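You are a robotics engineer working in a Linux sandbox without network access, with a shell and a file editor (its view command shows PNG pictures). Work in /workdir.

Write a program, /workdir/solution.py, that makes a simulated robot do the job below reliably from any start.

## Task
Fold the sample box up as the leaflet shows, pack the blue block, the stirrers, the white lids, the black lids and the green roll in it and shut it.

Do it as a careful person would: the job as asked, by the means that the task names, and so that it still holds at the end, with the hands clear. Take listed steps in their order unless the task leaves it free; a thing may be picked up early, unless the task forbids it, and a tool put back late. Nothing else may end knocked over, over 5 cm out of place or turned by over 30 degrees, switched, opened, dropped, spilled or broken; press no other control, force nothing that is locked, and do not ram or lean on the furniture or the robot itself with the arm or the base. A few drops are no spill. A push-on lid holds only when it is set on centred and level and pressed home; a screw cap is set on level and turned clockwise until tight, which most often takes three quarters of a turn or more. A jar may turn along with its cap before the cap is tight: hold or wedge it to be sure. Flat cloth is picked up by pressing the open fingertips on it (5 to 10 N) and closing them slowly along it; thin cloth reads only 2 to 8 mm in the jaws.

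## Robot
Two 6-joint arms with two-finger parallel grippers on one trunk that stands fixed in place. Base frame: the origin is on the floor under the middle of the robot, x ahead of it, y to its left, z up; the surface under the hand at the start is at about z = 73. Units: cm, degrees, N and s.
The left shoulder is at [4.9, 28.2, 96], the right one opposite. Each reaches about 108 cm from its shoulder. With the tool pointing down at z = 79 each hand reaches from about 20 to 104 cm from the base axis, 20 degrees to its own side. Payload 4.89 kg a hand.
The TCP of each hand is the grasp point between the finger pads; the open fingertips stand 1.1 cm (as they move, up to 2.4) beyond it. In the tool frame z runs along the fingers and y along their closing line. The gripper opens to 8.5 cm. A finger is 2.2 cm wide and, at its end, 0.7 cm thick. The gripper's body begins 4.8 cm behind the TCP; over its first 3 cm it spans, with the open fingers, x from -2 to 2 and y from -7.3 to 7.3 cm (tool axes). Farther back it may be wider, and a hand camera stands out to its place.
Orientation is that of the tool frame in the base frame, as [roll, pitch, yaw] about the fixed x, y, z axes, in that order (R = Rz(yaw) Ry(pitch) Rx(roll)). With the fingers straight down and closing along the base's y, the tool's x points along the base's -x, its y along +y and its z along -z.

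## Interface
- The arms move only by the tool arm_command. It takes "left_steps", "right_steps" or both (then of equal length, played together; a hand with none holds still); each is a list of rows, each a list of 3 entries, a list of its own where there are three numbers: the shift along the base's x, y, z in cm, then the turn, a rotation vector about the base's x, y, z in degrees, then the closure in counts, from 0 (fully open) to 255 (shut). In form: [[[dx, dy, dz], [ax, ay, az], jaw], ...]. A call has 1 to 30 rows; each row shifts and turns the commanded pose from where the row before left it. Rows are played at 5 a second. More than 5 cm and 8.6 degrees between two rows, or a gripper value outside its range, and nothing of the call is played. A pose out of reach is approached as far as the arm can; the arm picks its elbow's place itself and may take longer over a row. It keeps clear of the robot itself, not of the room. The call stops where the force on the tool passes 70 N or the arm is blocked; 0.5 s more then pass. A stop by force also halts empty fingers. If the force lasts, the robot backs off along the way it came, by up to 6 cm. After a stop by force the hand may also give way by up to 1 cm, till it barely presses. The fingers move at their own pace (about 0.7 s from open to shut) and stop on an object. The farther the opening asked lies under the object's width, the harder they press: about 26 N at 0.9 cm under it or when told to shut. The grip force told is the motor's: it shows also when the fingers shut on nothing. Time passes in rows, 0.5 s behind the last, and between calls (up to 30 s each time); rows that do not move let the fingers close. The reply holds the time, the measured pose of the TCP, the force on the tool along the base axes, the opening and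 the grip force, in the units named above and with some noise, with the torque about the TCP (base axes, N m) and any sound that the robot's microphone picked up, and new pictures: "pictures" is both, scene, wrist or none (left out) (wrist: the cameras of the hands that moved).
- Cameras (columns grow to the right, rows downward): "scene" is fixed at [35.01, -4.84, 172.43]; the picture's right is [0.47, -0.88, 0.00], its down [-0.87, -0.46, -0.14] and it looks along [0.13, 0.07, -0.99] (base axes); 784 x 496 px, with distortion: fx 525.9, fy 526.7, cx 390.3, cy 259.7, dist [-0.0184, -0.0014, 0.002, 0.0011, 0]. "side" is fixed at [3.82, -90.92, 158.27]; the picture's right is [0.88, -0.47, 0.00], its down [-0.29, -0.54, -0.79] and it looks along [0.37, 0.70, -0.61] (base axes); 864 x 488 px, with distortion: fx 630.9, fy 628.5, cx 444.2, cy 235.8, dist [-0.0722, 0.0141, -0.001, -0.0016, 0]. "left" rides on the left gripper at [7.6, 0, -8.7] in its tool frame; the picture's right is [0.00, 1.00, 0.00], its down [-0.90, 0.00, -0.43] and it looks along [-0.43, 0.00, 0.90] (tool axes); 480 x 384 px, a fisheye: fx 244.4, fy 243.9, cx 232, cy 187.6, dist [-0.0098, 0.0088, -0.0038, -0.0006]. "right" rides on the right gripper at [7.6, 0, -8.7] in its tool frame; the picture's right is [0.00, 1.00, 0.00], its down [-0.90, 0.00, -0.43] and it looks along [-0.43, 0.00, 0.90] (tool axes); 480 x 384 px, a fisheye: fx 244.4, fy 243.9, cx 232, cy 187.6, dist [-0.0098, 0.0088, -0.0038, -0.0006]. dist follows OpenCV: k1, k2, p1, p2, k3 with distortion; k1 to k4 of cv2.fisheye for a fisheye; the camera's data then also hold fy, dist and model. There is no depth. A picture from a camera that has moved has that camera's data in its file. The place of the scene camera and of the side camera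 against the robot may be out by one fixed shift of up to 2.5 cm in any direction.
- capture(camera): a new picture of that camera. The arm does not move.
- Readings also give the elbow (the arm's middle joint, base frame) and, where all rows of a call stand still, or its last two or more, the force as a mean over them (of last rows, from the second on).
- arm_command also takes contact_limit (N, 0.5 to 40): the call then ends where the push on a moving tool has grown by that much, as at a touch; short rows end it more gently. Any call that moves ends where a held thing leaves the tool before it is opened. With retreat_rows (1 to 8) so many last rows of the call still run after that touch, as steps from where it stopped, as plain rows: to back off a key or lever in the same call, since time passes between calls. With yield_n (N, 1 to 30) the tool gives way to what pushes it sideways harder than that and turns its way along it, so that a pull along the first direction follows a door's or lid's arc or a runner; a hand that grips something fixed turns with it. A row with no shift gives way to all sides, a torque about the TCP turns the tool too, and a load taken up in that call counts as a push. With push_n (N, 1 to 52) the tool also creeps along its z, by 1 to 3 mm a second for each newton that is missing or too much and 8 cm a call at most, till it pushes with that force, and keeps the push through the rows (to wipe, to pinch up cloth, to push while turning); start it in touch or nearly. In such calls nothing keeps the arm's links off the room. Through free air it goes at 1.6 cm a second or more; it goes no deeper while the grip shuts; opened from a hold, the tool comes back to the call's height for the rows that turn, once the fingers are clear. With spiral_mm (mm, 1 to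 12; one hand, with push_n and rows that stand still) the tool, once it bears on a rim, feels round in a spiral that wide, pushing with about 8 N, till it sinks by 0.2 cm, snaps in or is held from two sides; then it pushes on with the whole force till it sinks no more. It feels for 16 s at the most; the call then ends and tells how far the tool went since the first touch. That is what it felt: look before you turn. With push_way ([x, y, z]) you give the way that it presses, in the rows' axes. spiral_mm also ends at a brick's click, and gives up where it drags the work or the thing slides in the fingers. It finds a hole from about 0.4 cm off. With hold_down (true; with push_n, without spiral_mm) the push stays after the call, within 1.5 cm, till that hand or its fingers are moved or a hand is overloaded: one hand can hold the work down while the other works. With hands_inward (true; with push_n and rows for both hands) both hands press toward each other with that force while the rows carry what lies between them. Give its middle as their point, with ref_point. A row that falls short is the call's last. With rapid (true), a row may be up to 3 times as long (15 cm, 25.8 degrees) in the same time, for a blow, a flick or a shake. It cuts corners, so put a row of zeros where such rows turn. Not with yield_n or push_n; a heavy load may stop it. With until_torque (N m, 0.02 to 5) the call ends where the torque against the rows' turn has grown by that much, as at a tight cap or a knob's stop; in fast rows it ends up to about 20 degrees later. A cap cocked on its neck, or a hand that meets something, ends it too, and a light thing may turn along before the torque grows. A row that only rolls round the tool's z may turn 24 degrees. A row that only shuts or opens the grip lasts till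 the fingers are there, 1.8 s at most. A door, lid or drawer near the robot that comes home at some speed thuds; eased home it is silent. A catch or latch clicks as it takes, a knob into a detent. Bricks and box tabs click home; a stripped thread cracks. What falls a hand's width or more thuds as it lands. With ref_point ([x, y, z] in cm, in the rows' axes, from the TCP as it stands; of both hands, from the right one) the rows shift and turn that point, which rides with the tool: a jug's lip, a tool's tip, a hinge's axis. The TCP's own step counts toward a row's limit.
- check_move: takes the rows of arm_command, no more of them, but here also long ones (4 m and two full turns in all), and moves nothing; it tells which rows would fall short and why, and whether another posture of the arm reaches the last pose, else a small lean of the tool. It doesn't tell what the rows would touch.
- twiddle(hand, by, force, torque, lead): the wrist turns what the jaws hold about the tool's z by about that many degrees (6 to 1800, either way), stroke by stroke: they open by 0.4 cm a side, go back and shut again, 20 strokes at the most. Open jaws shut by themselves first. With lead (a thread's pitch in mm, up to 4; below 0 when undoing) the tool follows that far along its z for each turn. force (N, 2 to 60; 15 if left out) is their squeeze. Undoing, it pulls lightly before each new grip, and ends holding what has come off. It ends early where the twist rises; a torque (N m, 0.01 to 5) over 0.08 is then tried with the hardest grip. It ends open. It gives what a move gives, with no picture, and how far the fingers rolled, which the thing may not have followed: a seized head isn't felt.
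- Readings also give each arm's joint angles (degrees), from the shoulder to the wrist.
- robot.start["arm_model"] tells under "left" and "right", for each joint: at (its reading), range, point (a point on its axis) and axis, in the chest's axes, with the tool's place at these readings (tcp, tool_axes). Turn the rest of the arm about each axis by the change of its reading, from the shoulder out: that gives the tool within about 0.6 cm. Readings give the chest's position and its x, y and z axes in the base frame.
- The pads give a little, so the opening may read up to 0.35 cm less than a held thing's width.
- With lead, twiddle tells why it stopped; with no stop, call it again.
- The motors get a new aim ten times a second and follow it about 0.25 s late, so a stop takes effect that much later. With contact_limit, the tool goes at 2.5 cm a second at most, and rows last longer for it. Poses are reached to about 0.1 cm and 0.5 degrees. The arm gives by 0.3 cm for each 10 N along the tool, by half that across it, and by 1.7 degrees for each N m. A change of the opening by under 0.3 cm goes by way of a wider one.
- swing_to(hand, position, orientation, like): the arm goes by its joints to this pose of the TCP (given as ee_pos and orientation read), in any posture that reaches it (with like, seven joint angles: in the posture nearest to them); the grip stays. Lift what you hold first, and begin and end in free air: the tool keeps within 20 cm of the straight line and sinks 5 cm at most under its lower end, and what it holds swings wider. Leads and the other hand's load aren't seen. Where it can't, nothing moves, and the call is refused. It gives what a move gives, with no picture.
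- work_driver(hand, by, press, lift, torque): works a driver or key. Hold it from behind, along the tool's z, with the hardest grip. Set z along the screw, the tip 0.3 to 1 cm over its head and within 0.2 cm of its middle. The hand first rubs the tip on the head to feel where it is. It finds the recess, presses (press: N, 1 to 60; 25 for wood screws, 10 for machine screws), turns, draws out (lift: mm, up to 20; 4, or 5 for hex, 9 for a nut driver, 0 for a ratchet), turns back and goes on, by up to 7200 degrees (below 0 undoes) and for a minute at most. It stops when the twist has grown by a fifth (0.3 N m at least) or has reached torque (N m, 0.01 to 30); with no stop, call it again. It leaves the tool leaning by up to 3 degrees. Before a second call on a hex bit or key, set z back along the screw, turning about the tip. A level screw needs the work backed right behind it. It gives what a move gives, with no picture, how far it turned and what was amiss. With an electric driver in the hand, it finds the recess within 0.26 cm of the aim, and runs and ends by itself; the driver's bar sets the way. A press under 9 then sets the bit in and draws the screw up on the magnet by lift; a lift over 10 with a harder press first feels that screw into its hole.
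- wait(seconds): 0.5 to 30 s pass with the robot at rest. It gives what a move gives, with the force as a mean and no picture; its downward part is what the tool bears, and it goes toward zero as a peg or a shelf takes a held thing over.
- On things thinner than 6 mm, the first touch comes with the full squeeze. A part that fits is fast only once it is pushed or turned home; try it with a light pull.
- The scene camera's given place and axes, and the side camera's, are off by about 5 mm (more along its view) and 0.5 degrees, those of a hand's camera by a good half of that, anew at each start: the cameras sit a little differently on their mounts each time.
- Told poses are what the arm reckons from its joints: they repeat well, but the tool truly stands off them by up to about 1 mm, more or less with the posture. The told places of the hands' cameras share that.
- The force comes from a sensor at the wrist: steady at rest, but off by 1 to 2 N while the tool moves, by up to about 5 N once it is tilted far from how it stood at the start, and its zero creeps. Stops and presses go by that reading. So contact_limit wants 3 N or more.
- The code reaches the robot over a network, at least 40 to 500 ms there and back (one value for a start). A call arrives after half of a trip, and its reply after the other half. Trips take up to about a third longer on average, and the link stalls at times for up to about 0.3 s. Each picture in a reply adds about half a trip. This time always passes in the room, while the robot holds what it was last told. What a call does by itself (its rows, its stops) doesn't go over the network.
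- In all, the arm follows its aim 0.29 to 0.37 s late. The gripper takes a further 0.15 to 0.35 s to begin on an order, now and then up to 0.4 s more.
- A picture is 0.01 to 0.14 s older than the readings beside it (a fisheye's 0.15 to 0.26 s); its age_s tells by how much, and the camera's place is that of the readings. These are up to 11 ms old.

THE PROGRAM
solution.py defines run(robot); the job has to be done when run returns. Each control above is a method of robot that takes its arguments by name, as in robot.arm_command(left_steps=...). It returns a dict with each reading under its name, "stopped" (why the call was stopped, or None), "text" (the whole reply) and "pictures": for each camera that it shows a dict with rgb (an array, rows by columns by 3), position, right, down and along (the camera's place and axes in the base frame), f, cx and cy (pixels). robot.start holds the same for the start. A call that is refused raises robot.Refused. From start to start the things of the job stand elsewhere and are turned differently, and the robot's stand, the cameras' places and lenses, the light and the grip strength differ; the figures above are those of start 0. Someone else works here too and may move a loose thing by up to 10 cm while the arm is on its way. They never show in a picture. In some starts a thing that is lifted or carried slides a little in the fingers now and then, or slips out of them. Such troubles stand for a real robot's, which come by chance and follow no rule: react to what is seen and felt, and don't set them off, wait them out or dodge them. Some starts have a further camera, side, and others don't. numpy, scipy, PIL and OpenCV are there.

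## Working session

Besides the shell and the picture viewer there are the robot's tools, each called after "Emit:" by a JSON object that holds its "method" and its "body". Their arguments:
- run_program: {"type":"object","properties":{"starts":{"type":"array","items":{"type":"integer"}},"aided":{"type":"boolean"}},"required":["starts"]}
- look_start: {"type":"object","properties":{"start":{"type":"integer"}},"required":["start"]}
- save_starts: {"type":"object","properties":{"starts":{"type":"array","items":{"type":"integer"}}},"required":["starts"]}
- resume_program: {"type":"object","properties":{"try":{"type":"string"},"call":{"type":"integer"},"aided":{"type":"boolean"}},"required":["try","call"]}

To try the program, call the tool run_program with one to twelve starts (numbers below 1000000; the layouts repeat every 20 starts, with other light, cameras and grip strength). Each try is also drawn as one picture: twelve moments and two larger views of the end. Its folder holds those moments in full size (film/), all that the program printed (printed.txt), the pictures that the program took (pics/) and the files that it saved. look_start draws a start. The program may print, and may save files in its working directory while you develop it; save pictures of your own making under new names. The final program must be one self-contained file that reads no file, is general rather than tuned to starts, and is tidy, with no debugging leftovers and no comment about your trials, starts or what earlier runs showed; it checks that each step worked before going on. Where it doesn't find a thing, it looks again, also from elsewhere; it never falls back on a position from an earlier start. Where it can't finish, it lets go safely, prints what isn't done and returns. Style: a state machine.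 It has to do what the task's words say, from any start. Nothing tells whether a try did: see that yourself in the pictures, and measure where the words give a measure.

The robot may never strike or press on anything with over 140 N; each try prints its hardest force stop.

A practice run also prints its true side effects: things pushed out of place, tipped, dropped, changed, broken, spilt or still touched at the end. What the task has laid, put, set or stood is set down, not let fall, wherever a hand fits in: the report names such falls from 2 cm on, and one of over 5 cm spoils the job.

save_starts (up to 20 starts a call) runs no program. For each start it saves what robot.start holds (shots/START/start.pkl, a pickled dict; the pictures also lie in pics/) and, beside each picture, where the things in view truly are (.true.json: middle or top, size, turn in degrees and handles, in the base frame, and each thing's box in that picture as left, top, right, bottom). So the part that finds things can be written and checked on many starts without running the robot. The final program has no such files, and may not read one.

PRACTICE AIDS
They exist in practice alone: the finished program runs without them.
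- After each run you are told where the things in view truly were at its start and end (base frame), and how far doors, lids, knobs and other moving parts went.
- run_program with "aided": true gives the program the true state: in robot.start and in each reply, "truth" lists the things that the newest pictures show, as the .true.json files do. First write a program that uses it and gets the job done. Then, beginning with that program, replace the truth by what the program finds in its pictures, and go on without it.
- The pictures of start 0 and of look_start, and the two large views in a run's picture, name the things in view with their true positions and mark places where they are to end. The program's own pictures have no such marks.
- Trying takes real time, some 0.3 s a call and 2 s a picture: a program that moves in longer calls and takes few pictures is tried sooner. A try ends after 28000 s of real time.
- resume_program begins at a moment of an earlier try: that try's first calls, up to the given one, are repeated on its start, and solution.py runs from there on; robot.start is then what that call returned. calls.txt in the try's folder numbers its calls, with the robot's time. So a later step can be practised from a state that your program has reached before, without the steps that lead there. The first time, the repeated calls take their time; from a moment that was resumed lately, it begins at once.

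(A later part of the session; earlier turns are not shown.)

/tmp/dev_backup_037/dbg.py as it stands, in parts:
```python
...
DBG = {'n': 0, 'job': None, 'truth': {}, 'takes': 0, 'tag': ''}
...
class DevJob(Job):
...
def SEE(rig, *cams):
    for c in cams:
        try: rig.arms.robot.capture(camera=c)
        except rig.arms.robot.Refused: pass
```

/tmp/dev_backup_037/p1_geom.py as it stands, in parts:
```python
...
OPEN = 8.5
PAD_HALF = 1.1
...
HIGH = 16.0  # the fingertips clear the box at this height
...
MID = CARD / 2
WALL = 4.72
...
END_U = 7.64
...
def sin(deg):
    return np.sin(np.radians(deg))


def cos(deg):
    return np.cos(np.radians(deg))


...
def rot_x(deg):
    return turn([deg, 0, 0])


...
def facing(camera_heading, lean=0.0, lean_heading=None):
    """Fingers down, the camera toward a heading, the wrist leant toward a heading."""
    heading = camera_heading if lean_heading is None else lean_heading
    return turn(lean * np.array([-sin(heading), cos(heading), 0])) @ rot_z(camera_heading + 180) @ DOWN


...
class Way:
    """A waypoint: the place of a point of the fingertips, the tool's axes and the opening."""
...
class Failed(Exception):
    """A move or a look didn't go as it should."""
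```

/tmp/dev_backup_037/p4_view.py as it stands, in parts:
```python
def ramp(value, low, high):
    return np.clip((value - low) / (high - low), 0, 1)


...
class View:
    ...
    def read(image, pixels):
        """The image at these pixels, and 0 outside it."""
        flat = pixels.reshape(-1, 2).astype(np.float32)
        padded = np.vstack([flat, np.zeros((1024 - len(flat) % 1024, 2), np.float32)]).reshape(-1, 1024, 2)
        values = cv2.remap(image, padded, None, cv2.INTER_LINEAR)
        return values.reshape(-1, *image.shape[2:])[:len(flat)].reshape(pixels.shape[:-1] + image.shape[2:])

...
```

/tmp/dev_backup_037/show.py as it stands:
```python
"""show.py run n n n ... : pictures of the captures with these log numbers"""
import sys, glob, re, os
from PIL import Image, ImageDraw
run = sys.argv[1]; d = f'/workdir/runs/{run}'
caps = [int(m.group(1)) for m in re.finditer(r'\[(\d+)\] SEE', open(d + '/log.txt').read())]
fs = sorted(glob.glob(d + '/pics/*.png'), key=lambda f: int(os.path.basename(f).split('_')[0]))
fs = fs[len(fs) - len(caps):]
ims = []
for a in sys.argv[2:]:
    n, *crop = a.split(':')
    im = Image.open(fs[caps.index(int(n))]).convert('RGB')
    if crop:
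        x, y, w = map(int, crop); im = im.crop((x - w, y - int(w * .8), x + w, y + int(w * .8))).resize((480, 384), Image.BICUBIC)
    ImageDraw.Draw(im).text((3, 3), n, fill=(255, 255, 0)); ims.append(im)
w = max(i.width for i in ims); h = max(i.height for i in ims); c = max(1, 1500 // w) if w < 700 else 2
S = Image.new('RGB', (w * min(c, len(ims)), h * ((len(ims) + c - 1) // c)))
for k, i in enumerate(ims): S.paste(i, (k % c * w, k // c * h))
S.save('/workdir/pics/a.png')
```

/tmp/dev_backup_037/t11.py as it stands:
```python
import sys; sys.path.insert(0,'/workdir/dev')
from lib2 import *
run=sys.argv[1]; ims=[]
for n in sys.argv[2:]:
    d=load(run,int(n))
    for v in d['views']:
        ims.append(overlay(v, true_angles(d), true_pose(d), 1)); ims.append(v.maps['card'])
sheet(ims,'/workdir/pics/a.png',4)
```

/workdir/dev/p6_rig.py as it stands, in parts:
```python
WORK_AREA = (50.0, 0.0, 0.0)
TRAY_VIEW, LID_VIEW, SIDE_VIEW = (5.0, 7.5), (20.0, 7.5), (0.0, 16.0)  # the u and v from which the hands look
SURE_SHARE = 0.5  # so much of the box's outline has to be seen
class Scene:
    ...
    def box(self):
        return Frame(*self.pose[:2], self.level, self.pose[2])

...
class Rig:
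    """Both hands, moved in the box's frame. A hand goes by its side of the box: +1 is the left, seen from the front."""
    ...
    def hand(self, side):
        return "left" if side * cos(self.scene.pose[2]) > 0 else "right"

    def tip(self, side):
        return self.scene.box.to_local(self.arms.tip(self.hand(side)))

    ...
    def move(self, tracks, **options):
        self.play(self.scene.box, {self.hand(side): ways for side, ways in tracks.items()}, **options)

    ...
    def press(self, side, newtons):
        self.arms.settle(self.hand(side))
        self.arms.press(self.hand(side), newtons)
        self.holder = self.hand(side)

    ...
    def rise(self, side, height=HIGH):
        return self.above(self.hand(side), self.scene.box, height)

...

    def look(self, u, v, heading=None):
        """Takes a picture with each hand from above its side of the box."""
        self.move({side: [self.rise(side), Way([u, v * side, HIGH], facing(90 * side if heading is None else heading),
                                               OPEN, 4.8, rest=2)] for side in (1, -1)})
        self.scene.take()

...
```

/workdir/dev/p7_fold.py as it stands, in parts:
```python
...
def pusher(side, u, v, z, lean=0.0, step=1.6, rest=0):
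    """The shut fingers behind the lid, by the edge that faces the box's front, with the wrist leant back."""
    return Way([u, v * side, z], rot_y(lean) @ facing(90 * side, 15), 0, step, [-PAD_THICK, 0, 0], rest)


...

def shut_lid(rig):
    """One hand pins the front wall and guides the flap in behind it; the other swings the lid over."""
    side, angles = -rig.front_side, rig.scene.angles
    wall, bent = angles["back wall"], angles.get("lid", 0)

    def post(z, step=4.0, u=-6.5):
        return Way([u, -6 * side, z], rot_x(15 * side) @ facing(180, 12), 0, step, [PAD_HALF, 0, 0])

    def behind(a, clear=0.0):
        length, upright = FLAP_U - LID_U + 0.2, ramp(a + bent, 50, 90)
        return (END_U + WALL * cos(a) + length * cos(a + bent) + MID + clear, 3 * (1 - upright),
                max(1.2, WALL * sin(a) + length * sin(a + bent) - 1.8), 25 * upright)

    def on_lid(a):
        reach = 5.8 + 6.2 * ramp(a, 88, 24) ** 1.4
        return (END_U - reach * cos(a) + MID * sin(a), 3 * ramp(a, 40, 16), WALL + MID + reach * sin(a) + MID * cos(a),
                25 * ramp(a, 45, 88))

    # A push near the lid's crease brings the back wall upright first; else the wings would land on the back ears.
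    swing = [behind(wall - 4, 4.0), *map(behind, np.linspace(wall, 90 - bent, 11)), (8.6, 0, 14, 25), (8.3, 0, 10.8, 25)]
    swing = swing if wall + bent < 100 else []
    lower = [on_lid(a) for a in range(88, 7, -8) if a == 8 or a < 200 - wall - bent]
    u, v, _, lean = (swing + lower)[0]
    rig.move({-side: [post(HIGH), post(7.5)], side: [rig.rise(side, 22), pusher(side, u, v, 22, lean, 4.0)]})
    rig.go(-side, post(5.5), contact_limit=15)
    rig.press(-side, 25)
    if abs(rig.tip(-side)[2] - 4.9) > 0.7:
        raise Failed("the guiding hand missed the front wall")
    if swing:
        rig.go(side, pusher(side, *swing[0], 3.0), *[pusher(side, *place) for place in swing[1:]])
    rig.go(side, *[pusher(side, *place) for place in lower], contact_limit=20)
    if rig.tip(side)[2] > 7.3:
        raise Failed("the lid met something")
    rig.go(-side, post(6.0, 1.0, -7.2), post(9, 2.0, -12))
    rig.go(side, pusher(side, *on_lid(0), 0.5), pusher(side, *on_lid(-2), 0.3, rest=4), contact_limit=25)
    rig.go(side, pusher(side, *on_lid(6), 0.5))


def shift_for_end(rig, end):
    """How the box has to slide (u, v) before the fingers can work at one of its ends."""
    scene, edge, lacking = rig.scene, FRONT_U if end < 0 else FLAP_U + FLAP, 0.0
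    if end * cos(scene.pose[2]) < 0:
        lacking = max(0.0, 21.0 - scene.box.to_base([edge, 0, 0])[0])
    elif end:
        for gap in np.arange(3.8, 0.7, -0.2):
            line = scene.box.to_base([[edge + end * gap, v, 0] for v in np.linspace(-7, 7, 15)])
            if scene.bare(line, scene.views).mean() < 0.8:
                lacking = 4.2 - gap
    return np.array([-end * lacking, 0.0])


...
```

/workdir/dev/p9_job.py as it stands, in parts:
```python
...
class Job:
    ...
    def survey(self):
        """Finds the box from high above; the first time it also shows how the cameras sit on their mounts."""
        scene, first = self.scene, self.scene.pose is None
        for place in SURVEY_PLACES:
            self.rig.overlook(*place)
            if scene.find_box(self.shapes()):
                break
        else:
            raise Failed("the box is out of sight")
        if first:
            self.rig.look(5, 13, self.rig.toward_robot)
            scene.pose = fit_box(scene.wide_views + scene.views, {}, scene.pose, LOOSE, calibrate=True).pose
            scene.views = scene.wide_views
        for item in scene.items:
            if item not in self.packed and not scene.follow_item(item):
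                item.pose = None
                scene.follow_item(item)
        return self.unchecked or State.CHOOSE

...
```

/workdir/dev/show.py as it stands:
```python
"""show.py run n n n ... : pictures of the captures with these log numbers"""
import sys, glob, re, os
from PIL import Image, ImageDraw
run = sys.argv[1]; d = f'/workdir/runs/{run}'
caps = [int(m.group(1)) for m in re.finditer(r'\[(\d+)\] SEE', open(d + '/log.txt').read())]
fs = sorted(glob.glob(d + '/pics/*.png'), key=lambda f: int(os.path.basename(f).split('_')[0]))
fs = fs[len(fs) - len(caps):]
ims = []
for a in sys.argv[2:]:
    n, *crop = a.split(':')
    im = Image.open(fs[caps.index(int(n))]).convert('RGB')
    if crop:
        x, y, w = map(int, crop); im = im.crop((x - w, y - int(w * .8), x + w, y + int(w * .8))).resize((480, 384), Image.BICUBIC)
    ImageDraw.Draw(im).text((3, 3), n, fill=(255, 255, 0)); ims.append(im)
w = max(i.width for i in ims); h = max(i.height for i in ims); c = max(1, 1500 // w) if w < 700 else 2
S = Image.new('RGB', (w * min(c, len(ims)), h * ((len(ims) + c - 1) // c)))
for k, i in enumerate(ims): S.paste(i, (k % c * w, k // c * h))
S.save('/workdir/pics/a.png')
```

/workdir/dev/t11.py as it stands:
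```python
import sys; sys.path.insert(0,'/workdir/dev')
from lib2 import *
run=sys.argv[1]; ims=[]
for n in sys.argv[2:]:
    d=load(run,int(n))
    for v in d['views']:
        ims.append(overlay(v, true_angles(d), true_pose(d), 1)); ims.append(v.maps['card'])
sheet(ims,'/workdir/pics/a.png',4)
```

```bash
cd /workdir && ./S 038_start15 288 345 'fit \|spot \|SEE side\|SEE right' | head -60; python3 dev/show.py 038_start15 $(grep 'SEE side' runs/038_start15/log.txt | head -3 | sed 's/.*\[\([0-9]*\)\] SEE.*/\1/') $(grep 'SEE right' runs/038_start15/log.txt | sed -n 3,4p | sed 's/.*\[\([0-9]*\)\] SEE.*/\1/')
```

```text
  [288] SEE left box[47.5, 4.1, 73.1] yaw25.0 RS=90 LS=89 RBE=88 LBE=90 BW=8 LID=12 FLAP=74 RW=92 LW=89
== FOLD shut the lid (after call 289, cpu 1)
  [290] t=588.5 | L 31.42,3.16,22.06 F1,-1,-1 w0.00 g34 | R -7.56,-6.02,7.60 F-0,-1,-0 w0.00 g33 
  [291] t=590.1 cl | R -7.55,-6.04,5.58 F-1,-0,0 w0.00 g32 
  [292] SEE scene box[47.5, 4.1, 73.1] yaw25.0 RBE=88 FW=89 WT=84 IW=96 FLAP=74
  [295] t=592.0 press | R -7.43,-6.04,4.98 F-3,0,23 w0.00 g33 
  [296] t=598.8 | L 8.65,0.20,17.47 F3,2,-1 w0.00 g34 | r 24N 
  [297] t=600.9 | L 9.10,0.13,10.89 F3,-0,0 w0.00 g33 | r 24N 
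  [298] SEE scene box[47.5, 4.1, 73.1] yaw25.0 RS=90 FW=90 WT=84 IW=95 BW=38 LID=73 FLAP=75 RW=92 LW=89
  [301] t=604.0 cl | L 6.23,0.26,12.07 F2,0,0 w0.00 g33 | r 26N stopped in row 5 (left hand): TOUCH
  [302] SEE scene box[47.3, 4.2, 73.1] yaw26.0 RS=90 FW=90 WT=85 IW=94 BW=54 LID=67 FLAP=75 RW=93 LW=88
!! Failed the lid met something
== RECOVER shut the lid (after call 304, cpu 1)
  [305] t=607.0 | L 6.22,0.30,16.04 F1,-0,-1 w2.99 | r 24N 
  [306] t=609.5 | R -7.53,-6.04,15.92 F-0,-0,-0 w2.99 
== SURVEY shut the lid (after call 306, cpu 1)
  [307] t=612.6 | L 8.49,12.51,34.01 F-0,0,-0 | R -7.66,-21.95,33.95 F-1,-0,0 
  [308] SEE left box[46.8, 3.7, 73.1] yaw31.0 RS=90 LS=89 LBE=90 LID=34 FLAP=75 RW=92 LW=88
== CHECK_FOLD shut the lid (after call 309, cpu 2)
  [310] t=615.9 | L -0.00,16.09,15.93 F0,-0,-0 | R 0.01,-15.97,15.98 F-1,-0,0 
  [311] SEE left box[46.8, 3.7, 73.1] yaw31.0 RS=90 LS=89 RBE=90 LBE=90 FW=89 WT=86 IW=94 RW=92 LW=88
    crease LID 0..14
    crease BW 26..30
    crease LID 28..36
== FOLD shut the lid (after call 312, cpu 3)
  [313] t=622.4 | L 26.41,3.07,21.91 F-0,-1,-0 w0.00 g35 | R -7.56,-6.02,7.57 F-1,-0,0 w0.00 g34 
  [314] t=623.9 cl | R -7.60,-6.00,5.53 F-1,-1,-0 w0.00 g34 
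  [315] SEE scene box[46.8, 3.7, 73.1] yaw31.0 RS=90 LS=89 RBE=90 FW=89 WT=86 IW=94 LID=34 FLAP=75 LW=88
  [318] t=625.8 press | R -7.45,-6.03,5.00 F-3,1,25 w0.00 g33 
  [319] t=631.2 | L 9.10,0.15,10.75 F2,1,0 w0.00 g34 | r 25N 
  [320] SEE scene box[46.8, 3.7, 73.1] yaw31.0 RS=90 FW=90 WT=86 IW=94 BW=41 LID=69 FLAP=75 RW=92 LW=88
  [323] t=634.3 cl | L 6.11,0.20,12.00 F3,0,-0 w0.00 g35 | r 26N stopped in row 5 (left hand): TOUCH
  [324] SEE scene box[46.6, 3.8, 73.2] yaw32.0 tilt1 RS=90 FW=90 WT=86 IW=93 BW=53 LID=68 FLAP=75 RW=92 LW=88
!! Failed the lid met something
== RECOVER shut the lid (after call 326, cpu 3)
  [327] t=637.5 | L 6.20,0.19,16.05 F1,0,-1 w2.99 | r 24N 
  [328] t=640.0 | R -7.59,-6.05,15.89 F-1,-0,-1 w2.99 
== SURVEY shut the lid (after call 328, cpu 3)
  [329] t=642.9 | L 10.50,11.34,34.01 F0,-0,-0 | R -9.16,-21.09,33.93 F-1,-1,-0 
  [330] SEE left box[46.4, 3.3, 73.1] yaw35.0 RS=90 LS=89 LBE=90 BW=23 LID=36 FLAP=75 RW=92 LW=88
== CHECK_FOLD shut the lid (after call 331, cpu 4)
  [332] t=646.0 | L 0.04,16.03,16.01 F0,-0,-0 | R 0.01,-16.02,15.90 F-1,-1,1 
  [333] SEE left box[46.4, 3.3, 73.1] yaw35.0 RS=90 LS=89 RBE=90 LBE=90 FW=89 WT=87 IW=92 RW=92 LW=88
    crease LID 0..14
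    crease BW 28..34
    crease LID 28..40
== FOLD shut the lid (after call 334, cpu 5)
  [335] t=652.3 | L 25.72,2.80,21.94 F-0,-1,-1 w0.00 g35 | R -7.61,-6.10,7.48 F-1,0,-0 w0.00 g35 
  [336] t=653.8 cl | R -7.59,-6.10,5.48 F-1,0,0 w0.00 g34 
  [337] SEE scene box[46.4, 3.3, 73.1] yaw35.0 RS=90 LS=89 RBE=90 FW=89 WT=87 IW=92 LID=36 FLAP=75 LW=88
  [340] t=655.7 press | R -7.47,-6.08,5.06 F-2,1,24 w0.00 g33 
  [341] t=661.1 | L 9.06,-0.04,10.80 F2,0,0 w0.00 g35 | r 24N 
  [342] SEE scene box[46.4, 3.3, 73.1] yaw35.0 RS=90 FW=90 WT=87 IW=92 BW=39 LID=70 FLAP=75 RW=92 LW=88
  [345] t=664.3 cl | L 6.06,0.13,12.13 F2,-1,-1 w0.00 g35 | r 25N stopped in row 5 (left hand): TOUCH
```

View /workdir/pics/a.png

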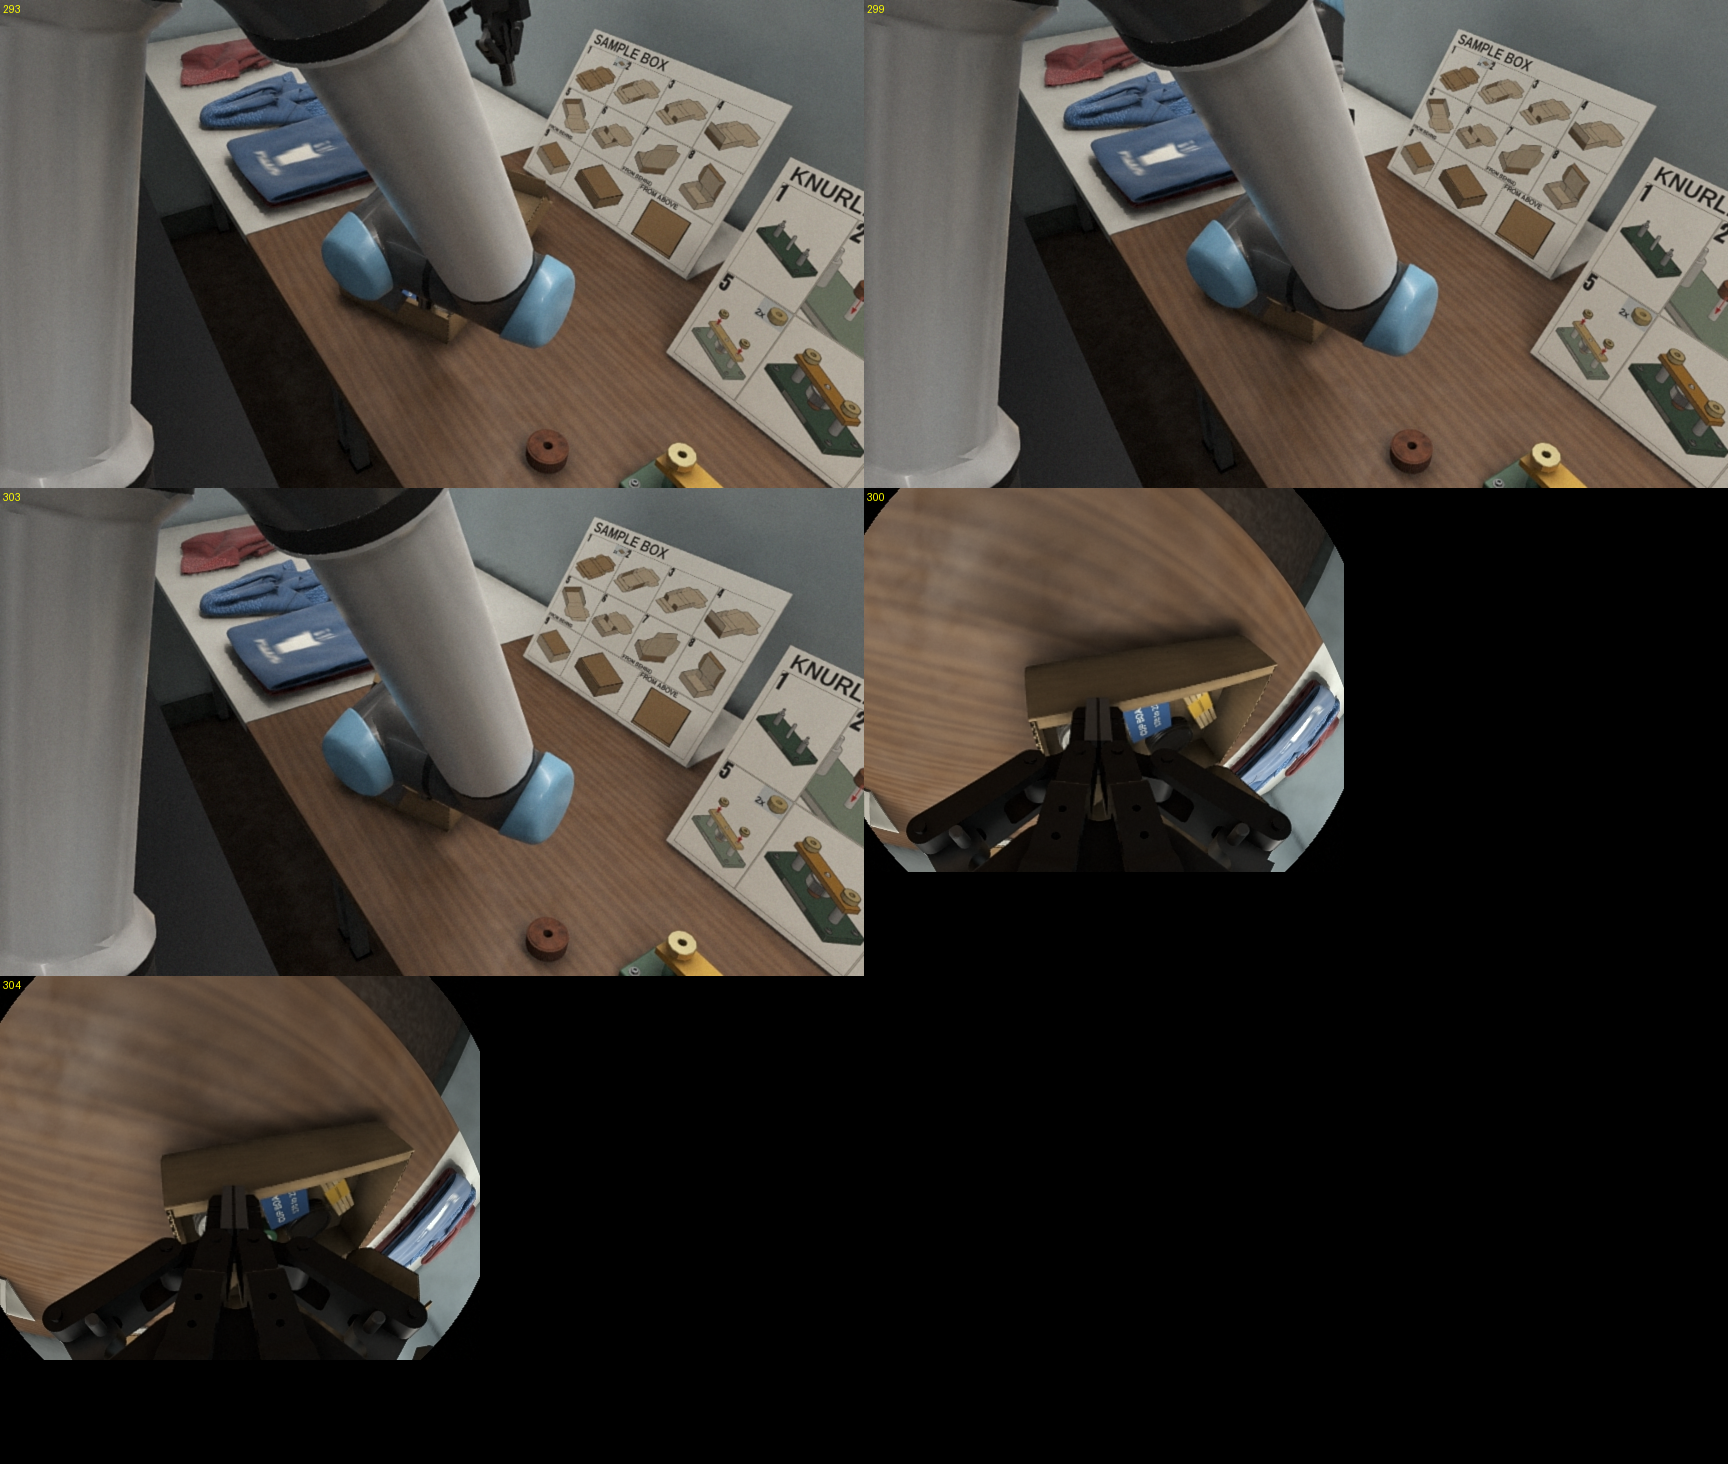

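```bash
cd /workdir && python3 - <<'EOF'
p = 'dev/p7_fold.py'
s = open(p).read()
a, b = s.index('def shut_lid('), s.index('def shift_for_end(')
s = s[:a] + '''def shut_lid(rig):
    """One hand pins the front wall and guides the flap in behind it; the other swings the lid over."""
    side, angles = -rig.front_side, rig.scene.angles
    wall, bent = angles["back wall"], angles.get("lid", 0)

    def post(z, step=4.0, u=-6.5):
        return Way([u, -6 * side, z], rot_x(15 * side) @ facing(180, 12), 0, step, [PAD_HALF, 0, 0])

    def behind(a, clear=0.0):
        return END_U + 19.3 * cos(a) + clear, 3 * ramp(a, 75, 40), max(1.2, 18.2 * sin(a) - 1.8), 30 * ramp(a, 40, 75)

    def on_lid(a):
        reach = 1.5 + 10.5 * ramp(a, 80, 12) ** 1.3
        return (END_U - reach * cos(a) + MID * sin(a), 3 * ramp(a, 32, 12), WALL + MID + reach * sin(a) + MID * cos(a),
                30 * ramp(a, 40, 80))

    def push(places, step=1.6, **options):
        rig.go(side, *[pusher(side, *place, step) for place in places], **options)

    # The back wall has to be pushed upright before the lid comes down, or the wings land on the back ears.
    swing, start = [], wall + 0.75 * bent
    lower = [on_lid(a) for a in range(80, 7, -8) if a == 8 or a < 200 - wall - bent]
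    if wall + bent < 100:
        swing = [behind(start - 4, 4.0), *map(behind, np.linspace(start, 76, 9))]
        lower[:0] = [(u, 0, z, 30) for u, z in ((13.6, 9), (13.4, 1.1), (12.0, 1.1), (11.0, 1.9), (9.8, 3.0), (7.9, 3.7))]
    u, v, _, lean = (swing + lower)[0]
    rig.move({-side: [post(HIGH), post(7.5)], side: [rig.rise(side, 22), pusher(side, u, v, 22, lean, 4.0)]})
    rig.go(-side, post(5.5), contact_limit=15)
    rig.press(-side, 25)
    if abs(rig.tip(-side)[2] - 4.9) > 0.7:
        raise Failed("the guiding hand missed the front wall")
    if swing:
        push(swing)
    push(lower, contact_limit=25)
    if np.linalg.norm(rig.tip(side)[::2] - lower[-1][::2]) > 1.8:
        raise Failed("the lid met something")
    rig.go(-side, post(6.0, 1.0, -7.2), post(9, 2.0, -12))
    rig.go(side, pusher(side, *on_lid(0), 0.5), pusher(side, *on_lid(-2), 0.3, rest=4), contact_limit=25)
    push([on_lid(6)], 0.5)


''' + s[b:]
open(p, 'w').write(s)
EOF
cat > dev/e13.py <<'EOF'

_go = Rig.go
def go(self, side, *ways, **options):
    if not DBG['tag'].startswith('FOLD shut') or len(ways) < 3: return _go(self, side, *ways, **options)
    for k in range(0, len(ways), 2):
        try: _go(self, side, *ways[k:k+2], **options)
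        finally: SEE(self, 'scene', self.hand(side))
        if self.arms.reading['stopped']: break
Rig.go = go
def recover(self): raise SystemExit
DevJob.recover = recover
EOF
./B 037_start15:287 +e13
```

```text
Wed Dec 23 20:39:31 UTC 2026
```

Emit:
{"method": "resume_program", "body": {"try": "037_start15", "call": 287, "aided": true}}

```text
start 15: the program ran to its end; ended at 643 s after 51 calls; force stops 0; side effects: none; picture: runs/039_start15/film.png
truly, at the start (base frame, cm): sample box middle [47.2, 4.2, 73.1], turned -63.0 degrees; blue block middle [51.1, 26.5, 73.8], turned 174.0 degrees; sample box inside top [47.3, 4.3, 73.3], turned -63.0 degrees; stirrers middle [38.4, -20.6, 73.8], turned 94.0 degrees; white lids middle [41.2, 23.8, 73.8], turned 107.0 degrees; black lids middle [63.8, -22.8, 73.8], turned -179.0 degrees; green roll middle [33.5, 21.6, 73.8], turned 80.0 degrees; brass thumb nut middle [52.7, -40.7, 79.9], turned -90.0 degrees; sample box left back ear middle [50.6, 19.4, 73.1], turned to 0.0 degrees (shut 90.0, open 0.0); sample box left lid wing middle [59.9, 23.0, 73.1], turned to 0.0 degrees (shut 90.0, open 0.0); folded blue t-shirt middle [53.1, 50.8, 75.9], turned -89.0 degrees; sample box left side middle [41.7, 15.0, 73.1], turned to 0.0 degrees (shut 90.0, open 0.0); folded red t-shirt middle [53.8, 51.1, 73.9], turned -91.0 degrees; yellow bridge middle [52.7, -46.5, 78.6], turned -90.0 degrees; leaflet middle [78.6, -46.5, 86.3], turned -90.0 degrees; rusty wheel middle [44.7, -29.5, 74.1], turned -90.0 degrees
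truly, at the end (base frame, cm): sample box middle [47.4, 4.2, 73.1], turned -64.0 degrees; blue block middle [45.8, 2.6, 74.1], turned -137.0 degrees; sample box inside top [47.6, 4.2, 73.3], turned -64.0 degrees; stirrers middle [43.8, 8.1, 74.1], turned 61.0 degrees; white lids middle [49.2, -1.3, 74.1], turned 64.0 degrees; black lids middle [49.4, 8.9, 74.1], turned -168.0 degrees; green roll middle [52.6, 2.9, 74.1], turned 128.0 degrees; sample box left back ear middle [51.0, 13.7, 75.5], turned to 89.6 degrees (shut 90.0, open 0.0); sample box left lid wing middle [43.7, 12.6, 75.7], turned to 89.0 degrees (shut 90.0, open 0.0); sample box left side middle [43.2, 12.9, 75.5], turned to 89.5 degrees (shut 90.0, open 0.0); sample box lid middle [47.9, 4.4, 77.5], turned to 92.9 degrees (shut 90.0, open 0.0); sample box back wall middle [54.3, 7.5, 75.5], turned to 89.8 degrees (shut 90.0, open 0.0); brass thumb nut middle [52.7, -40.7, 79.9], turned -90.0 degrees; sample box right side middle [51.7, -4.5, 75.5], turned to 89.8 degrees (shut 90.0, open 0.0); sample box right lid wing middle [51.7, -3.9, 75.7], turned to 91.6 degrees (shut 90.0, open 0.0); rusty wheel middle [44.7, -29.5, 74.1], turned -90.0 degrees
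truly, parts that move: sample box left back ear turns from 90 (shut) to 0 (open) degrees: 0 at the start, 0 to 90 on the way, 89.6 at the end; sample box left lid wing turns from 90 (shut) to 0 (open) degrees: 0 at the start, 0 to 89.1 on the way, 89 at the end; sample box left side turns from 90 (shut) to 0 (open) degrees: 0 at the start, 0 to 89.5 on the way, 89.5 at the end; sample box right lid wing turns from 90 (shut) to 0 (open) degrees: 91.6 at the start, 91.6 to 91.6 on the way, 91.6 at the end; sample box lid flap turns from 90 (shut) to 0 (open) degrees: 74.4 at the start, 74.4 to 107.8 on the way, 87.3 at the end; sample box lid turns from 90 (shut) to 0 (open) degrees: 11.5 at the start, 11.5 to 92.9 on the way, 92.9 at the end; sample box right back ear turns from 90 (shut) to 0 (open) degrees: 87.6 at the start, 87.6 to 89.8 on the way, 89.8 at the end; sample box back wall turns from 90 (shut) to 0 (open) degrees: 8.1 at the start, 8.1 to 90.1 on the way, 89.8 at the end
The box is folded, packed and shut.
```

```bash
cd /workdir && ./S 039_start15 288 400 'fit \|spot ' | sed 's/box\[\([^]]*\)\]/\1/; s/ RS=..//; s/ LS=..//; s/ FW=.. WT=.. IW=..//; s/ w0.00 g..//g' | head -80
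```

```text
  [288] SEE left 47.5, 4.1, 73.1 yaw25.0 RBE=88 LBE=90 BW=8 LID=12 FLAP=74 RW=92 LW=89
  [289] SEE right 47.5, 4.1, 73.1 yaw25.0 RBE=88 LBE=90 BW=8 LID=12 FLAP=74 RW=92 LW=89
== FOLD shut the lid (after call 289, cpu 0)
  [290] t=588.5 | L 31.42,3.15,22.06 F1,-1,-1 | R -7.55,-6.01,7.61 F-0,-1,-0 
  [291] t=590.1 cl | R -7.53,-6.04,5.54 F-1,-0,0 
  [292] t=591.6 press | R -7.40,-6.05,4.98 F-3,-0,23 
  [293] t=595.5 | L 27.52,3.22,3.48 F14,2,7 | r 24N 
  [294] SEE scene 47.5, 4.1, 73.1 yaw25.0 RBE=88 LID=32 FLAP=100 RW=92 LW=89
  [295] SEE left 47.5, 4.1, 73.1 yaw25.0 RBE=88 LID=32 FLAP=99 RW=92 LW=89
  [296] t=597.4 | L 25.02,3.17,7.44 F2,-1,0 | r 25N 
  [297] SEE scene 47.5, 4.1, 73.1 yaw25.0 RBE=88 LID=34 FLAP=83 RW=92 LW=89
  [298] SEE left 47.5, 4.1, 73.1 yaw25.0 RBE=88 LID=34 FLAP=83 RW=92 LW=89
  [299] t=600.1 | L 21.97,2.62,11.23 F1,-0,-0 | r 25N 
  [300] SEE scene 47.5, 4.1, 73.1 yaw25.0 RBE=88 LID=28 FLAP=75 RW=92 LW=89
  [301] SEE left 47.5, 4.1, 73.1 yaw25.0 LFE=91 LID=28 FLAP=75 RW=92 LW=89
  [302] t=601.9 | L 17.91,1.36,14.11 F2,1,-1 | r 25N 
  [303] SEE scene 47.5, 4.1, 73.1 yaw25.0 LFE=91 LID=35 FLAP=75 RW=92 LW=89
  [304] SEE left 47.5, 4.1, 73.1 yaw25.0 LFE=91 LID=35 FLAP=75 RW=92 LW=89
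  [305] t=603.7 | L 13.12,0.14,15.80 F3,1,-1 | r 24N 
  [306] SEE scene 47.5, 4.1, 73.2 yaw25.0 LFE=91 LID=44 FLAP=75 RW=92 LW=89
  [307] SEE left 47.5, 4.1, 73.2 yaw25.0 LFE=91 LID=44 FLAP=75 RW=92 LW=89
  [308] t=610.7 cl | L 14.19,0.16,1.06 F3,1,-0 | r 25N 
  [309] SEE scene 47.5, 4.1, 73.1 yaw26.0 RBE=88 LBE=90 BW=25 LID=59 LW=89
  [310] SEE left 47.5, 4.1, 73.1 yaw26.0 RBE=88 LBE=90 BW=25 LID=59 LW=89
  [311] t=612.8 cl | L 12.01,0.14,1.98 F8,3,1 | r 25N 
  [312] SEE scene 47.5, 4.1, 73.1 yaw26.0 RBE=88 LBE=90 BW=39 LID=55 LW=89
  [313] SEE left 47.5, 4.1, 73.1 yaw26.0 RBE=88 LBE=90 BW=39 LID=55 LW=89
  [314] t=615.2 cl | L 8.83,0.16,3.68 F5,0,-1 | r 25N 
  [315] SEE scene 47.4, 4.1, 73.2 yaw26.0 RBE=89 LBE=90 BW=84 LID=40 RW=92
  [316] SEE left 47.4, 4.1, 73.2 yaw26.0 RBE=89 LBE=90 BW=84 LID=40 RW=92
  [317] t=617.7 cl | L 7.93,0.19,6.92 F3,1,-1 | r 25N 
  [318] SEE scene 47.4, 4.1, 73.1 yaw26.0 RBE=89 LBE=90 BW=76 LID=46 LW=89
  [319] SEE left 47.4, 4.1, 73.1 yaw26.0 RBE=89 LBE=90 BW=76 LID=46 LW=89
  [320] t=619.8 cl | L 6.20,0.17,8.44 F2,-0,-1 | r 25N 
  [321] SEE scene 47.4, 4.1, 73.1 yaw26.0 LBE=90 BW=78 LID=53 FLAP=74 LW=89
  [322] SEE left 47.4, 4.1, 73.1 yaw26.0 LBE=90 BW=78 LID=53 FLAP=74 LW=89
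  [323] t=622.2 cl | L 3.34,0.17,9.30 F1,-1,0 | r 25N 
  [324] SEE scene 47.4, 4.1, 73.1 yaw26.0 BW=82 LID=61 FLAP=74 RW=92 LW=89
  [325] SEE left 47.4, 4.1, 73.1 yaw26.0 BW=82 LID=61 FLAP=74 RW=92 LW=89
  [326] t=624.8 cl | L -0.26,1.31,8.98 F3,-1,2 | r 24N 
  [327] SEE scene 47.4, 4.2, 73.1 yaw26.0 LID=65 FLAP=95 RW=92 LW=89
  [328] SEE left 47.4, 4.2, 73.1 yaw26.0 LID=65 FLAP=95 RW=92 LW=89
  [329] t=627.6 cl | L -3.36,3.10,6.80 F3,-2,3 | r 25N 
  [330] SEE scene 47.4, 4.2, 73.1 yaw26.0 LFE=90 LID=82 FLAP=108 RW=92 LW=89
  [331] SEE left 47.4, 4.2, 73.1 yaw26.0 LID=82 FLAP=108 RW=92 LW=89
  [332] t=629.8 | R -13.18,-5.91,8.85 F-0,-0,-1 
  [333] t=632.5 cl | L -3.53,3.13,4.73 F-0,-0,5 
  [334] t=635.0 | L -3.55,3.18,6.28 F0,-0,-1 
== CHECK_FOLD shut the lid (after call 334, cpu 1)
  [335] t=639.3 | L 0.07,16.25,16.04 F0,-0,-1 | R 0.03,-15.88,15.80 F-2,0,0 
  [336] SEE left 47.4, 4.2, 73.1 yaw26.0 RBE=90 LBE=90 WT=84 IW=95 LID=93 RW=92 LW=89
  [337] SEE right 47.4, 4.2, 73.1 yaw26.0 RBE=90 LBE=90 WT=84 IW=95 LID=93 RW=92 LW=89
    crease LID 24..102
== FINISH  (after call 337, cpu 2)
  [338] t=642.6 | L 8.59,12.30,33.98 F0,0,-1 | R -7.52,-22.15,34.01 F-1,-1,-0 
== END t=642.6 calls 338 cpu 2
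```

```bash
cd /workdir && for d in runs/03[0-7]_*; do echo "$d: $(grep -A9 'CHECK_FOLD lift the lid' $d/log.txt | grep -m1 'SEE left' | grep -o 'BW=[0-9]*\|LID=[0-9]*' | tr '\n' ' ') $(grep -A9 'CHECK_FOLD lift the lid' $d/log.txt | grep -m1 crease) $(grep -A9 'CHECK_FOLD lift the lid' $d/log.txt | grep fit | tail -1 | grep -o 'BW=[0-9]*')"; done; ./S 039_start15 335 339 | grep fit; python3 dev/t11.py 039_start15 337
```

```text
runs/030_start7:   
runs/031_start1:   
runs/032_start7:   
runs/033_start7:   
runs/034_start7:   
runs/035_start7:   
runs/036_start7:   
runs/037_start15: BW=8 LID=12      crease BW 10..22 BW=15
runs/037_start16: BW=10      crease BW 4..16 BW=10
runs/037_start18: BW=10      crease BW 2..18 BW=10
runs/037_start19: BW=10      crease BW 2..18 BW=10
runs/037_start2: BW=8 LID=10      crease BW 6..22 BW=14
runs/037_start7: BW=8 LID=12      crease BW 8..22 BW=15
    fit T [47.43  4.22 25.1 ] share 0.81 err [ 0.03  0.02 -0.9 ] BW=88 LID=93 RW=88 LW=92 FLAP=87
    fit T [47.42  4.22 25.11] share 0.42 err [ 0.02  0.02 -0.89] BW=15 RW=88 LW=92 FLAP=75
    fit T [47.42  4.22 25.12] share 0.68 err [ 0.02  0.02 -0.88] BW=32 LID=30 RW=88 LW=92 FLAP=75
    fit T [47.37  4.24 25.18] share 0.88 err [-0.03  0.04 -0.82] BW=87 LID=93 RW=88 LW=92 FLAP=87
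```

View /workdir/pics/a.png

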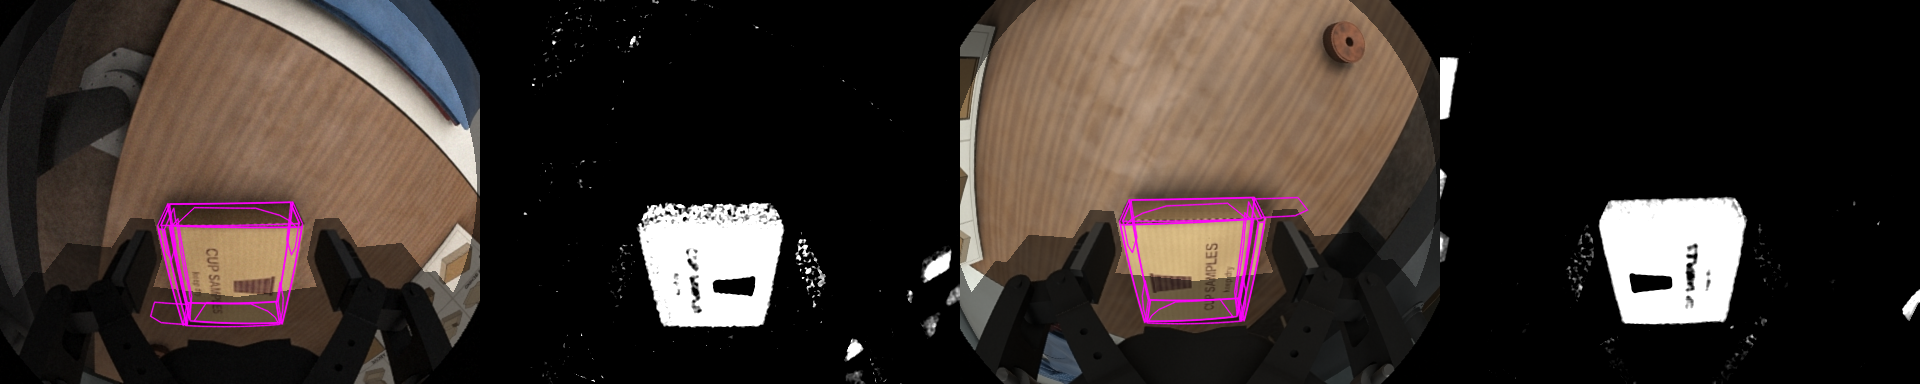

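```bash
cd /workdir && python3 - <<'EOF'
def sub(path, old, new):
    s = open(path).read(); assert s.count(old) == 1, (path, old, s.count(old)); open(path, 'w').write(s.replace(old, new))
p='dev/p7_fold.py'
sub(p, '''        return END_U + 19.3 * cos(a) + clear, 3 * ramp(a, 75, 40), max(1.2, 18.2 * sin(a) - 1.8), 30 * ramp(a, 40, 75)
''', '''        steep = ramp(a, 40, 75)
        return END_U + 19.3 * cos(a) + clear, 3 * (1 - steep), max(1.2, 17.4 * sin(a) - 0.7), 30 * steep
''')
sub(p, "behind(start - 4, 4.0)", "behind(start, 4.5)")
p='dev/p6_rig.py'
sub(p, "TRAY_VIEW, LID_VIEW, SIDE_VIEW = (5.0, 7.5), (20.0, 7.5), (0.0, 16.0)  # the u and v from which the hands look",
 "TRAY_VIEW, LID_VIEW, SIDE_VIEW = (5, 7.5, 0), (20, 7.5, 0), (0, 10, 25)  # the hands look from this u, v and lean")
sub(p, '''    def look(self, u, v, heading=None):
        """Takes a picture with each hand from above its side of the box."""
        self.move({side: [self.rise(side), Way([u, v * side, HIGH], facing(90 * side if heading is None else heading),
                                               OPEN, 4.8, rest=2)] for side in (1, -1)})
''', '''    def look(self, u, v, lean, heading=None):
        """Takes a picture with each hand from above its side of the box."""
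        axes = {side: facing(90 * side if heading is None else heading, lean) for side in (1, -1)}
        self.move({side: [self.rise(side), Way([u, v * side, HIGH], axes[side], OPEN, 4.8, rest=2)] for side in axes})
''')
sub('dev/p9_job.py', "self.rig.look(5, 13, self.rig.toward_robot)", "self.rig.look(5, 13, 0, self.rig.toward_robot)")
EOF
cat > dev/e14.py <<'EOF'

_go = Rig.go
def go(self, side, *ways, **options):
    if not DBG['tag'].startswith('FOLD shut') or len(ways) < 3: return _go(self, side, *ways, **options)
    for k in range(0, len(ways), 2):
        try: _go(self, side, *ways[k:k+2], **options)
        finally: SEE(self, self.hand(side))
        if self.arms.reading['stopped']: break
Rig.go = go
EOF
./B 037_start15:287 +e14
```

```text
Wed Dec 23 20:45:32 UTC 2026
```

Emit:
{"method": "resume_program", "body": {"try": "037_start15", "call": 287, "aided": true}}

```text
start 15: the program ran to its end; ended at 641 s after 38 calls; force stops 0; side effects: none; picture: runs/040_start15/film.png
truly, at the start (base frame, cm): sample box middle [47.2, 4.2, 73.1], turned -63.0 degrees; blue block middle [51.1, 26.5, 73.8], turned 174.0 degrees; sample box inside top [47.3, 4.3, 73.3], turned -63.0 degrees; stirrers middle [38.4, -20.6, 73.8], turned 94.0 degrees; white lids middle [41.2, 23.8, 73.8], turned 107.0 degrees; black lids middle [63.8, -22.8, 73.8], turned -179.0 degrees; green roll middle [33.5, 21.6, 73.8], turned 80.0 degrees; brass thumb nut middle [52.7, -40.7, 79.9], turned -90.0 degrees; sample box left back ear middle [50.6, 19.4, 73.1], turned to 0.0 degrees (shut 90.0, open 0.0); sample box left lid wing middle [59.9, 23.0, 73.1], turned to 0.0 degrees (shut 90.0, open 0.0); folded blue t-shirt middle [53.1, 50.8, 75.9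], turned -89.0 degrees; sample box left side middle [41.7, 15.0, 73.1], turned to 0.0 degrees (shut 90.0, open 0.0); folded red t-shirt middle [53.8, 51.1, 73.9], turned -91.0 degrees; yellow bridge middle [52.7, -46.5, 78.6], turned -90.0 degrees; leaflet middle [78.6, -46.5, 86.3], turned -90.0 degrees; rusty wheel middle [44.7, -29.5, 74.1], turned -90.0 degrees
truly, at the end (base frame, cm): sample box middle [47.5, 4.2, 73.1], turned -64.0 degrees; blue block middle [45.8, 2.6, 74.1], turned -137.0 degrees; sample box inside top [47.6, 4.2, 73.3], turned -64.0 degrees; stirrers middle [43.9, 8.1, 74.1], turned 61.0 degrees; white lids middle [49.2, -1.3, 74.1], turned 64.0 degrees; black lids middle [49.5, 8.9, 74.1], turned -168.0 degrees; green roll middle [52.6, 2.9, 74.1], turned 128.0 degrees; sample box left back ear middle [51.0, 13.7, 75.5], turned to 89.4 degrees (shut 90.0, open 0.0); sample box left lid wing middle [43.8, 12.7, 76.1], turned to 89.0 degrees (shut 90.0, open 0.0); sample box lid middle [48.1, 4.5, 77.9], turned to 92.4 degrees (shut 90.0, open 0.0); sample box left side middle [43.3, 12.9, 75.5], turned to 89.5 degrees (shut 90.0, open 0.0); sample box back wall middle [54.5, 7.5, 75.5], turned to 87.3 degrees (shut 90.0, open 0.0); sample box right lid wing middle [51.8, -3.9, 76.1], turned to 91.5 degrees (shut 90.0, open 0.0); brass thumb nut middle [52.7, -40.7, 79.9], turned -90.0 degrees; sample box right side middle [51.7, -4.5, 75.5], turned to 89.8 degrees (shut 90.0, open 0.0); rusty wheel middle [44.7, -29.5, 74.1], turned -90.0 degrees
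truly, parts that move: sample box left back ear turns from 90 (shut) to 0 (open) degrees: 0 at the start, 0 to 90 on the way, 89.4 at the end; sample box left lid wing turns from 90 (shut) to 0 (open) degrees: 0 at the start, 0 to 89.1 on the way, 89 at the end; sample box left side turns from 90 (shut) to 0 (open) degrees: 0 at the start, 0 to 89.5 on the way, 89.5 at the end; sample box right lid wing turns from 90 (shut) to 0 (open) degrees: 91.6 at the start, 91.5 to 91.6 on the way, 91.5 at the end; sample box lid flap turns from 90 (shut) to 0 (open) degrees: 74.4 at the start, 74.4 to 108.5 on the way, 87.1 at the end; sample box lid turns from 90 (shut) to 0 (open) degrees: 11.5 at the start, 11.5 to 93 on the way, 92.4 at the end; sample box right back ear turns from 90 (shut) to 0 (open) degrees: 87.6 at the start, 87.6 to 89.4 on the way, 89.4 at the end; sample box back wall turns from 90 (shut) to 0 (open) degrees: 8.1 at the start, 8.1 to 89.8 on the way, 87.3 at the end
The box is folded, packed and shut.
```

```bash
cd /workdir && ./S 040_start15 288 400 'spot ' | sed 's/box\[\([^]]*\)\]/\1/; s/ RS=..//; s/ LS=..//; s/ FW=.. WT=.. IW=..//; s/ w0.00 g..//g' | head -80;  python3 dev/t11.py 040_start15 $(ls runs/040_start15/take* | tail -1 | grep -o '[0-9]*.pkl' | cut -c1-3)
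```

```text
  [288] SEE left 47.5, 4.1, 73.1 yaw25.0 RBE=88 LBE=90 BW=8 LID=12 FLAP=74 RW=92 LW=89
  [289] SEE right 47.5, 4.1, 73.1 yaw25.0 RBE=88 LBE=90 BW=8 LID=12 FLAP=74 RW=92 LW=89
== FOLD shut the lid (after call 289, cpu 0)
  [290] t=588.9 | L 31.64,3.09,22.04 F-0,0,-1 | R -7.47,-6.03,7.57 F-1,0,-0 
  [291] t=590.4 cl | R -7.48,-6.04,5.59 F0,-0,-0 
  [292] t=592.0 press | R -7.36,-6.05,4.99 F-3,-0,23 
  [293] t=595.7 | L 27.09,3.10,4.01 F2,1,0 | r 24N 
  [294] SEE left 47.5, 4.1, 73.1 yaw25.0 RBE=88 LID=16 FLAP=107 RW=92 LW=89
  [295] t=597.4 | L 25.06,3.10,8.22 F1,-0,-0 | r 25N 
  [296] SEE left 47.5, 4.1, 73.1 yaw25.0 RBE=88 LID=21 FLAP=89 RW=92 LW=89
  [297] t=599.9 | L 21.92,2.65,11.70 F1,-0,-1 | r 25N 
  [298] SEE left 47.5, 4.1, 73.1 yaw25.0 LFE=91 LID=29 FLAP=75 RW=92 LW=89
  [299] t=601.6 | L 17.84,1.29,14.46 F2,1,-1 | r 24N 
  [300] SEE left 47.5, 4.1, 73.1 yaw25.0 LFE=91 LID=36 FLAP=75 RW=92 LW=89
  [301] t=603.3 | L 13.11,0.14,16.11 F3,1,-1 | r 25N 
  [302] SEE left 47.5, 4.1, 73.2 yaw25.0 LFE=91 LID=44 FLAP=75 RW=92 LW=89
  [303] t=611.1 cl | L 14.13,0.13,1.11 F2,1,-1 | r 25N 
  [304] SEE left 47.5, 4.1, 73.1 yaw25.0 RBE=88 LBE=90 BW=26 LID=59 LW=89
  [305] t=613.0 cl | L 11.99,0.15,2.03 F8,1,1 | r 25N 
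  [306] SEE left 47.5, 4.1, 73.1 yaw25.0 RBE=88 LBE=90 BW=40 LID=55 LW=89
  [307] t=615.4 cl | L 8.68,0.16,3.72 F5,0,-2 | r 25N 
  [308] SEE left 47.5, 4.1, 73.2 yaw26.0 RBE=89 LBE=90 BW=86 LID=40 RW=92
  [309] t=617.7 cl | L 7.95,0.15,7.01 F3,0,-1 | r 25N 
  [310] SEE left 47.5, 4.1, 73.1 yaw26.0 RBE=89 LBE=90 BW=76 LID=46 LW=89
  [311] t=619.6 cl | L 6.12,0.11,8.46 F2,0,-1 | r 24N 
  [312] SEE left 47.5, 4.1, 73.1 yaw26.0 LBE=90 BW=78 LID=53 FLAP=74 LW=89
  [313] t=621.9 cl | L 3.29,0.20,9.40 F1,-1,-0 | r 25N 
  [314] SEE left 47.5, 4.1, 73.1 yaw26.0 BW=82 LID=60 FLAP=74 RW=92 LW=89
  [315] t=624.4 cl | L -0.28,1.30,9.04 F3,-2,2 | r 25N 
  [316] SEE left 47.5, 4.2, 73.1 yaw26.0 LID=65 FLAP=95 RW=92 LW=89
  [317] t=627.0 cl | L -3.43,3.12,6.89 F2,-2,3 | r 25N 
  [318] SEE left 47.5, 4.2, 73.1 yaw26.0 LID=81 FLAP=108 RW=92 LW=89
  [319] t=629.1 | R -13.19,-5.98,8.86 F-0,-0,-1 
  [320] t=631.8 cl | L -3.58,3.16,4.73 F0,-0,3 
  [321] t=633.4 | L -3.48,3.19,6.27 F0,-0,-1 
== CHECK_FOLD shut the lid (after call 321, cpu 1)
  [322] t=637.7 | L 0.06,10.19,16.02 F-0,-0,-1 | R -0.08,-9.95,15.75 F-1,0,-1 
  [323] SEE left 47.5, 4.2, 73.1 yaw26.0 RBE=89 LBE=89 WT=84 LID=92 FLAP=87 RW=92 LW=89
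  [324] SEE right 47.5, 4.2, 73.1 yaw26.0 RBE=89 LBE=89 WT=84 LID=92 FLAP=87 RW=92 LW=89
    fit T [47.42  4.18 25.39] share 0.90 err [-0.08 -0.02 -0.61] BW=85 LID=95 RW=88 LW=92 FLAP=87
    fit T [47.41  4.18 25.31] share 0.50 err [-0.09 -0.02 -0.69] BW=16 RW=88 LW=92 FLAP=75
    fit T [47.41  4.18 25.32] share 0.57 err [-0.09 -0.02 -0.68] BW=32 LID=30 RW=88 LW=92 FLAP=75
    crease LID 88..108
    fit T [47.39  4.19 25.62] share 0.92 err [-0.11 -0.01 -0.38] BW=85 LID=95 RW=88 LW=92 FLAP=87
== FINISH  (after call 324, cpu 1)
  [325] t=641.1 | L 8.62,12.28,34.02 F-0,-0,-1 | R -7.57,-22.05,34.12 F-1,-1,-1 
== END t=641.1 calls 325 cpu 1
```

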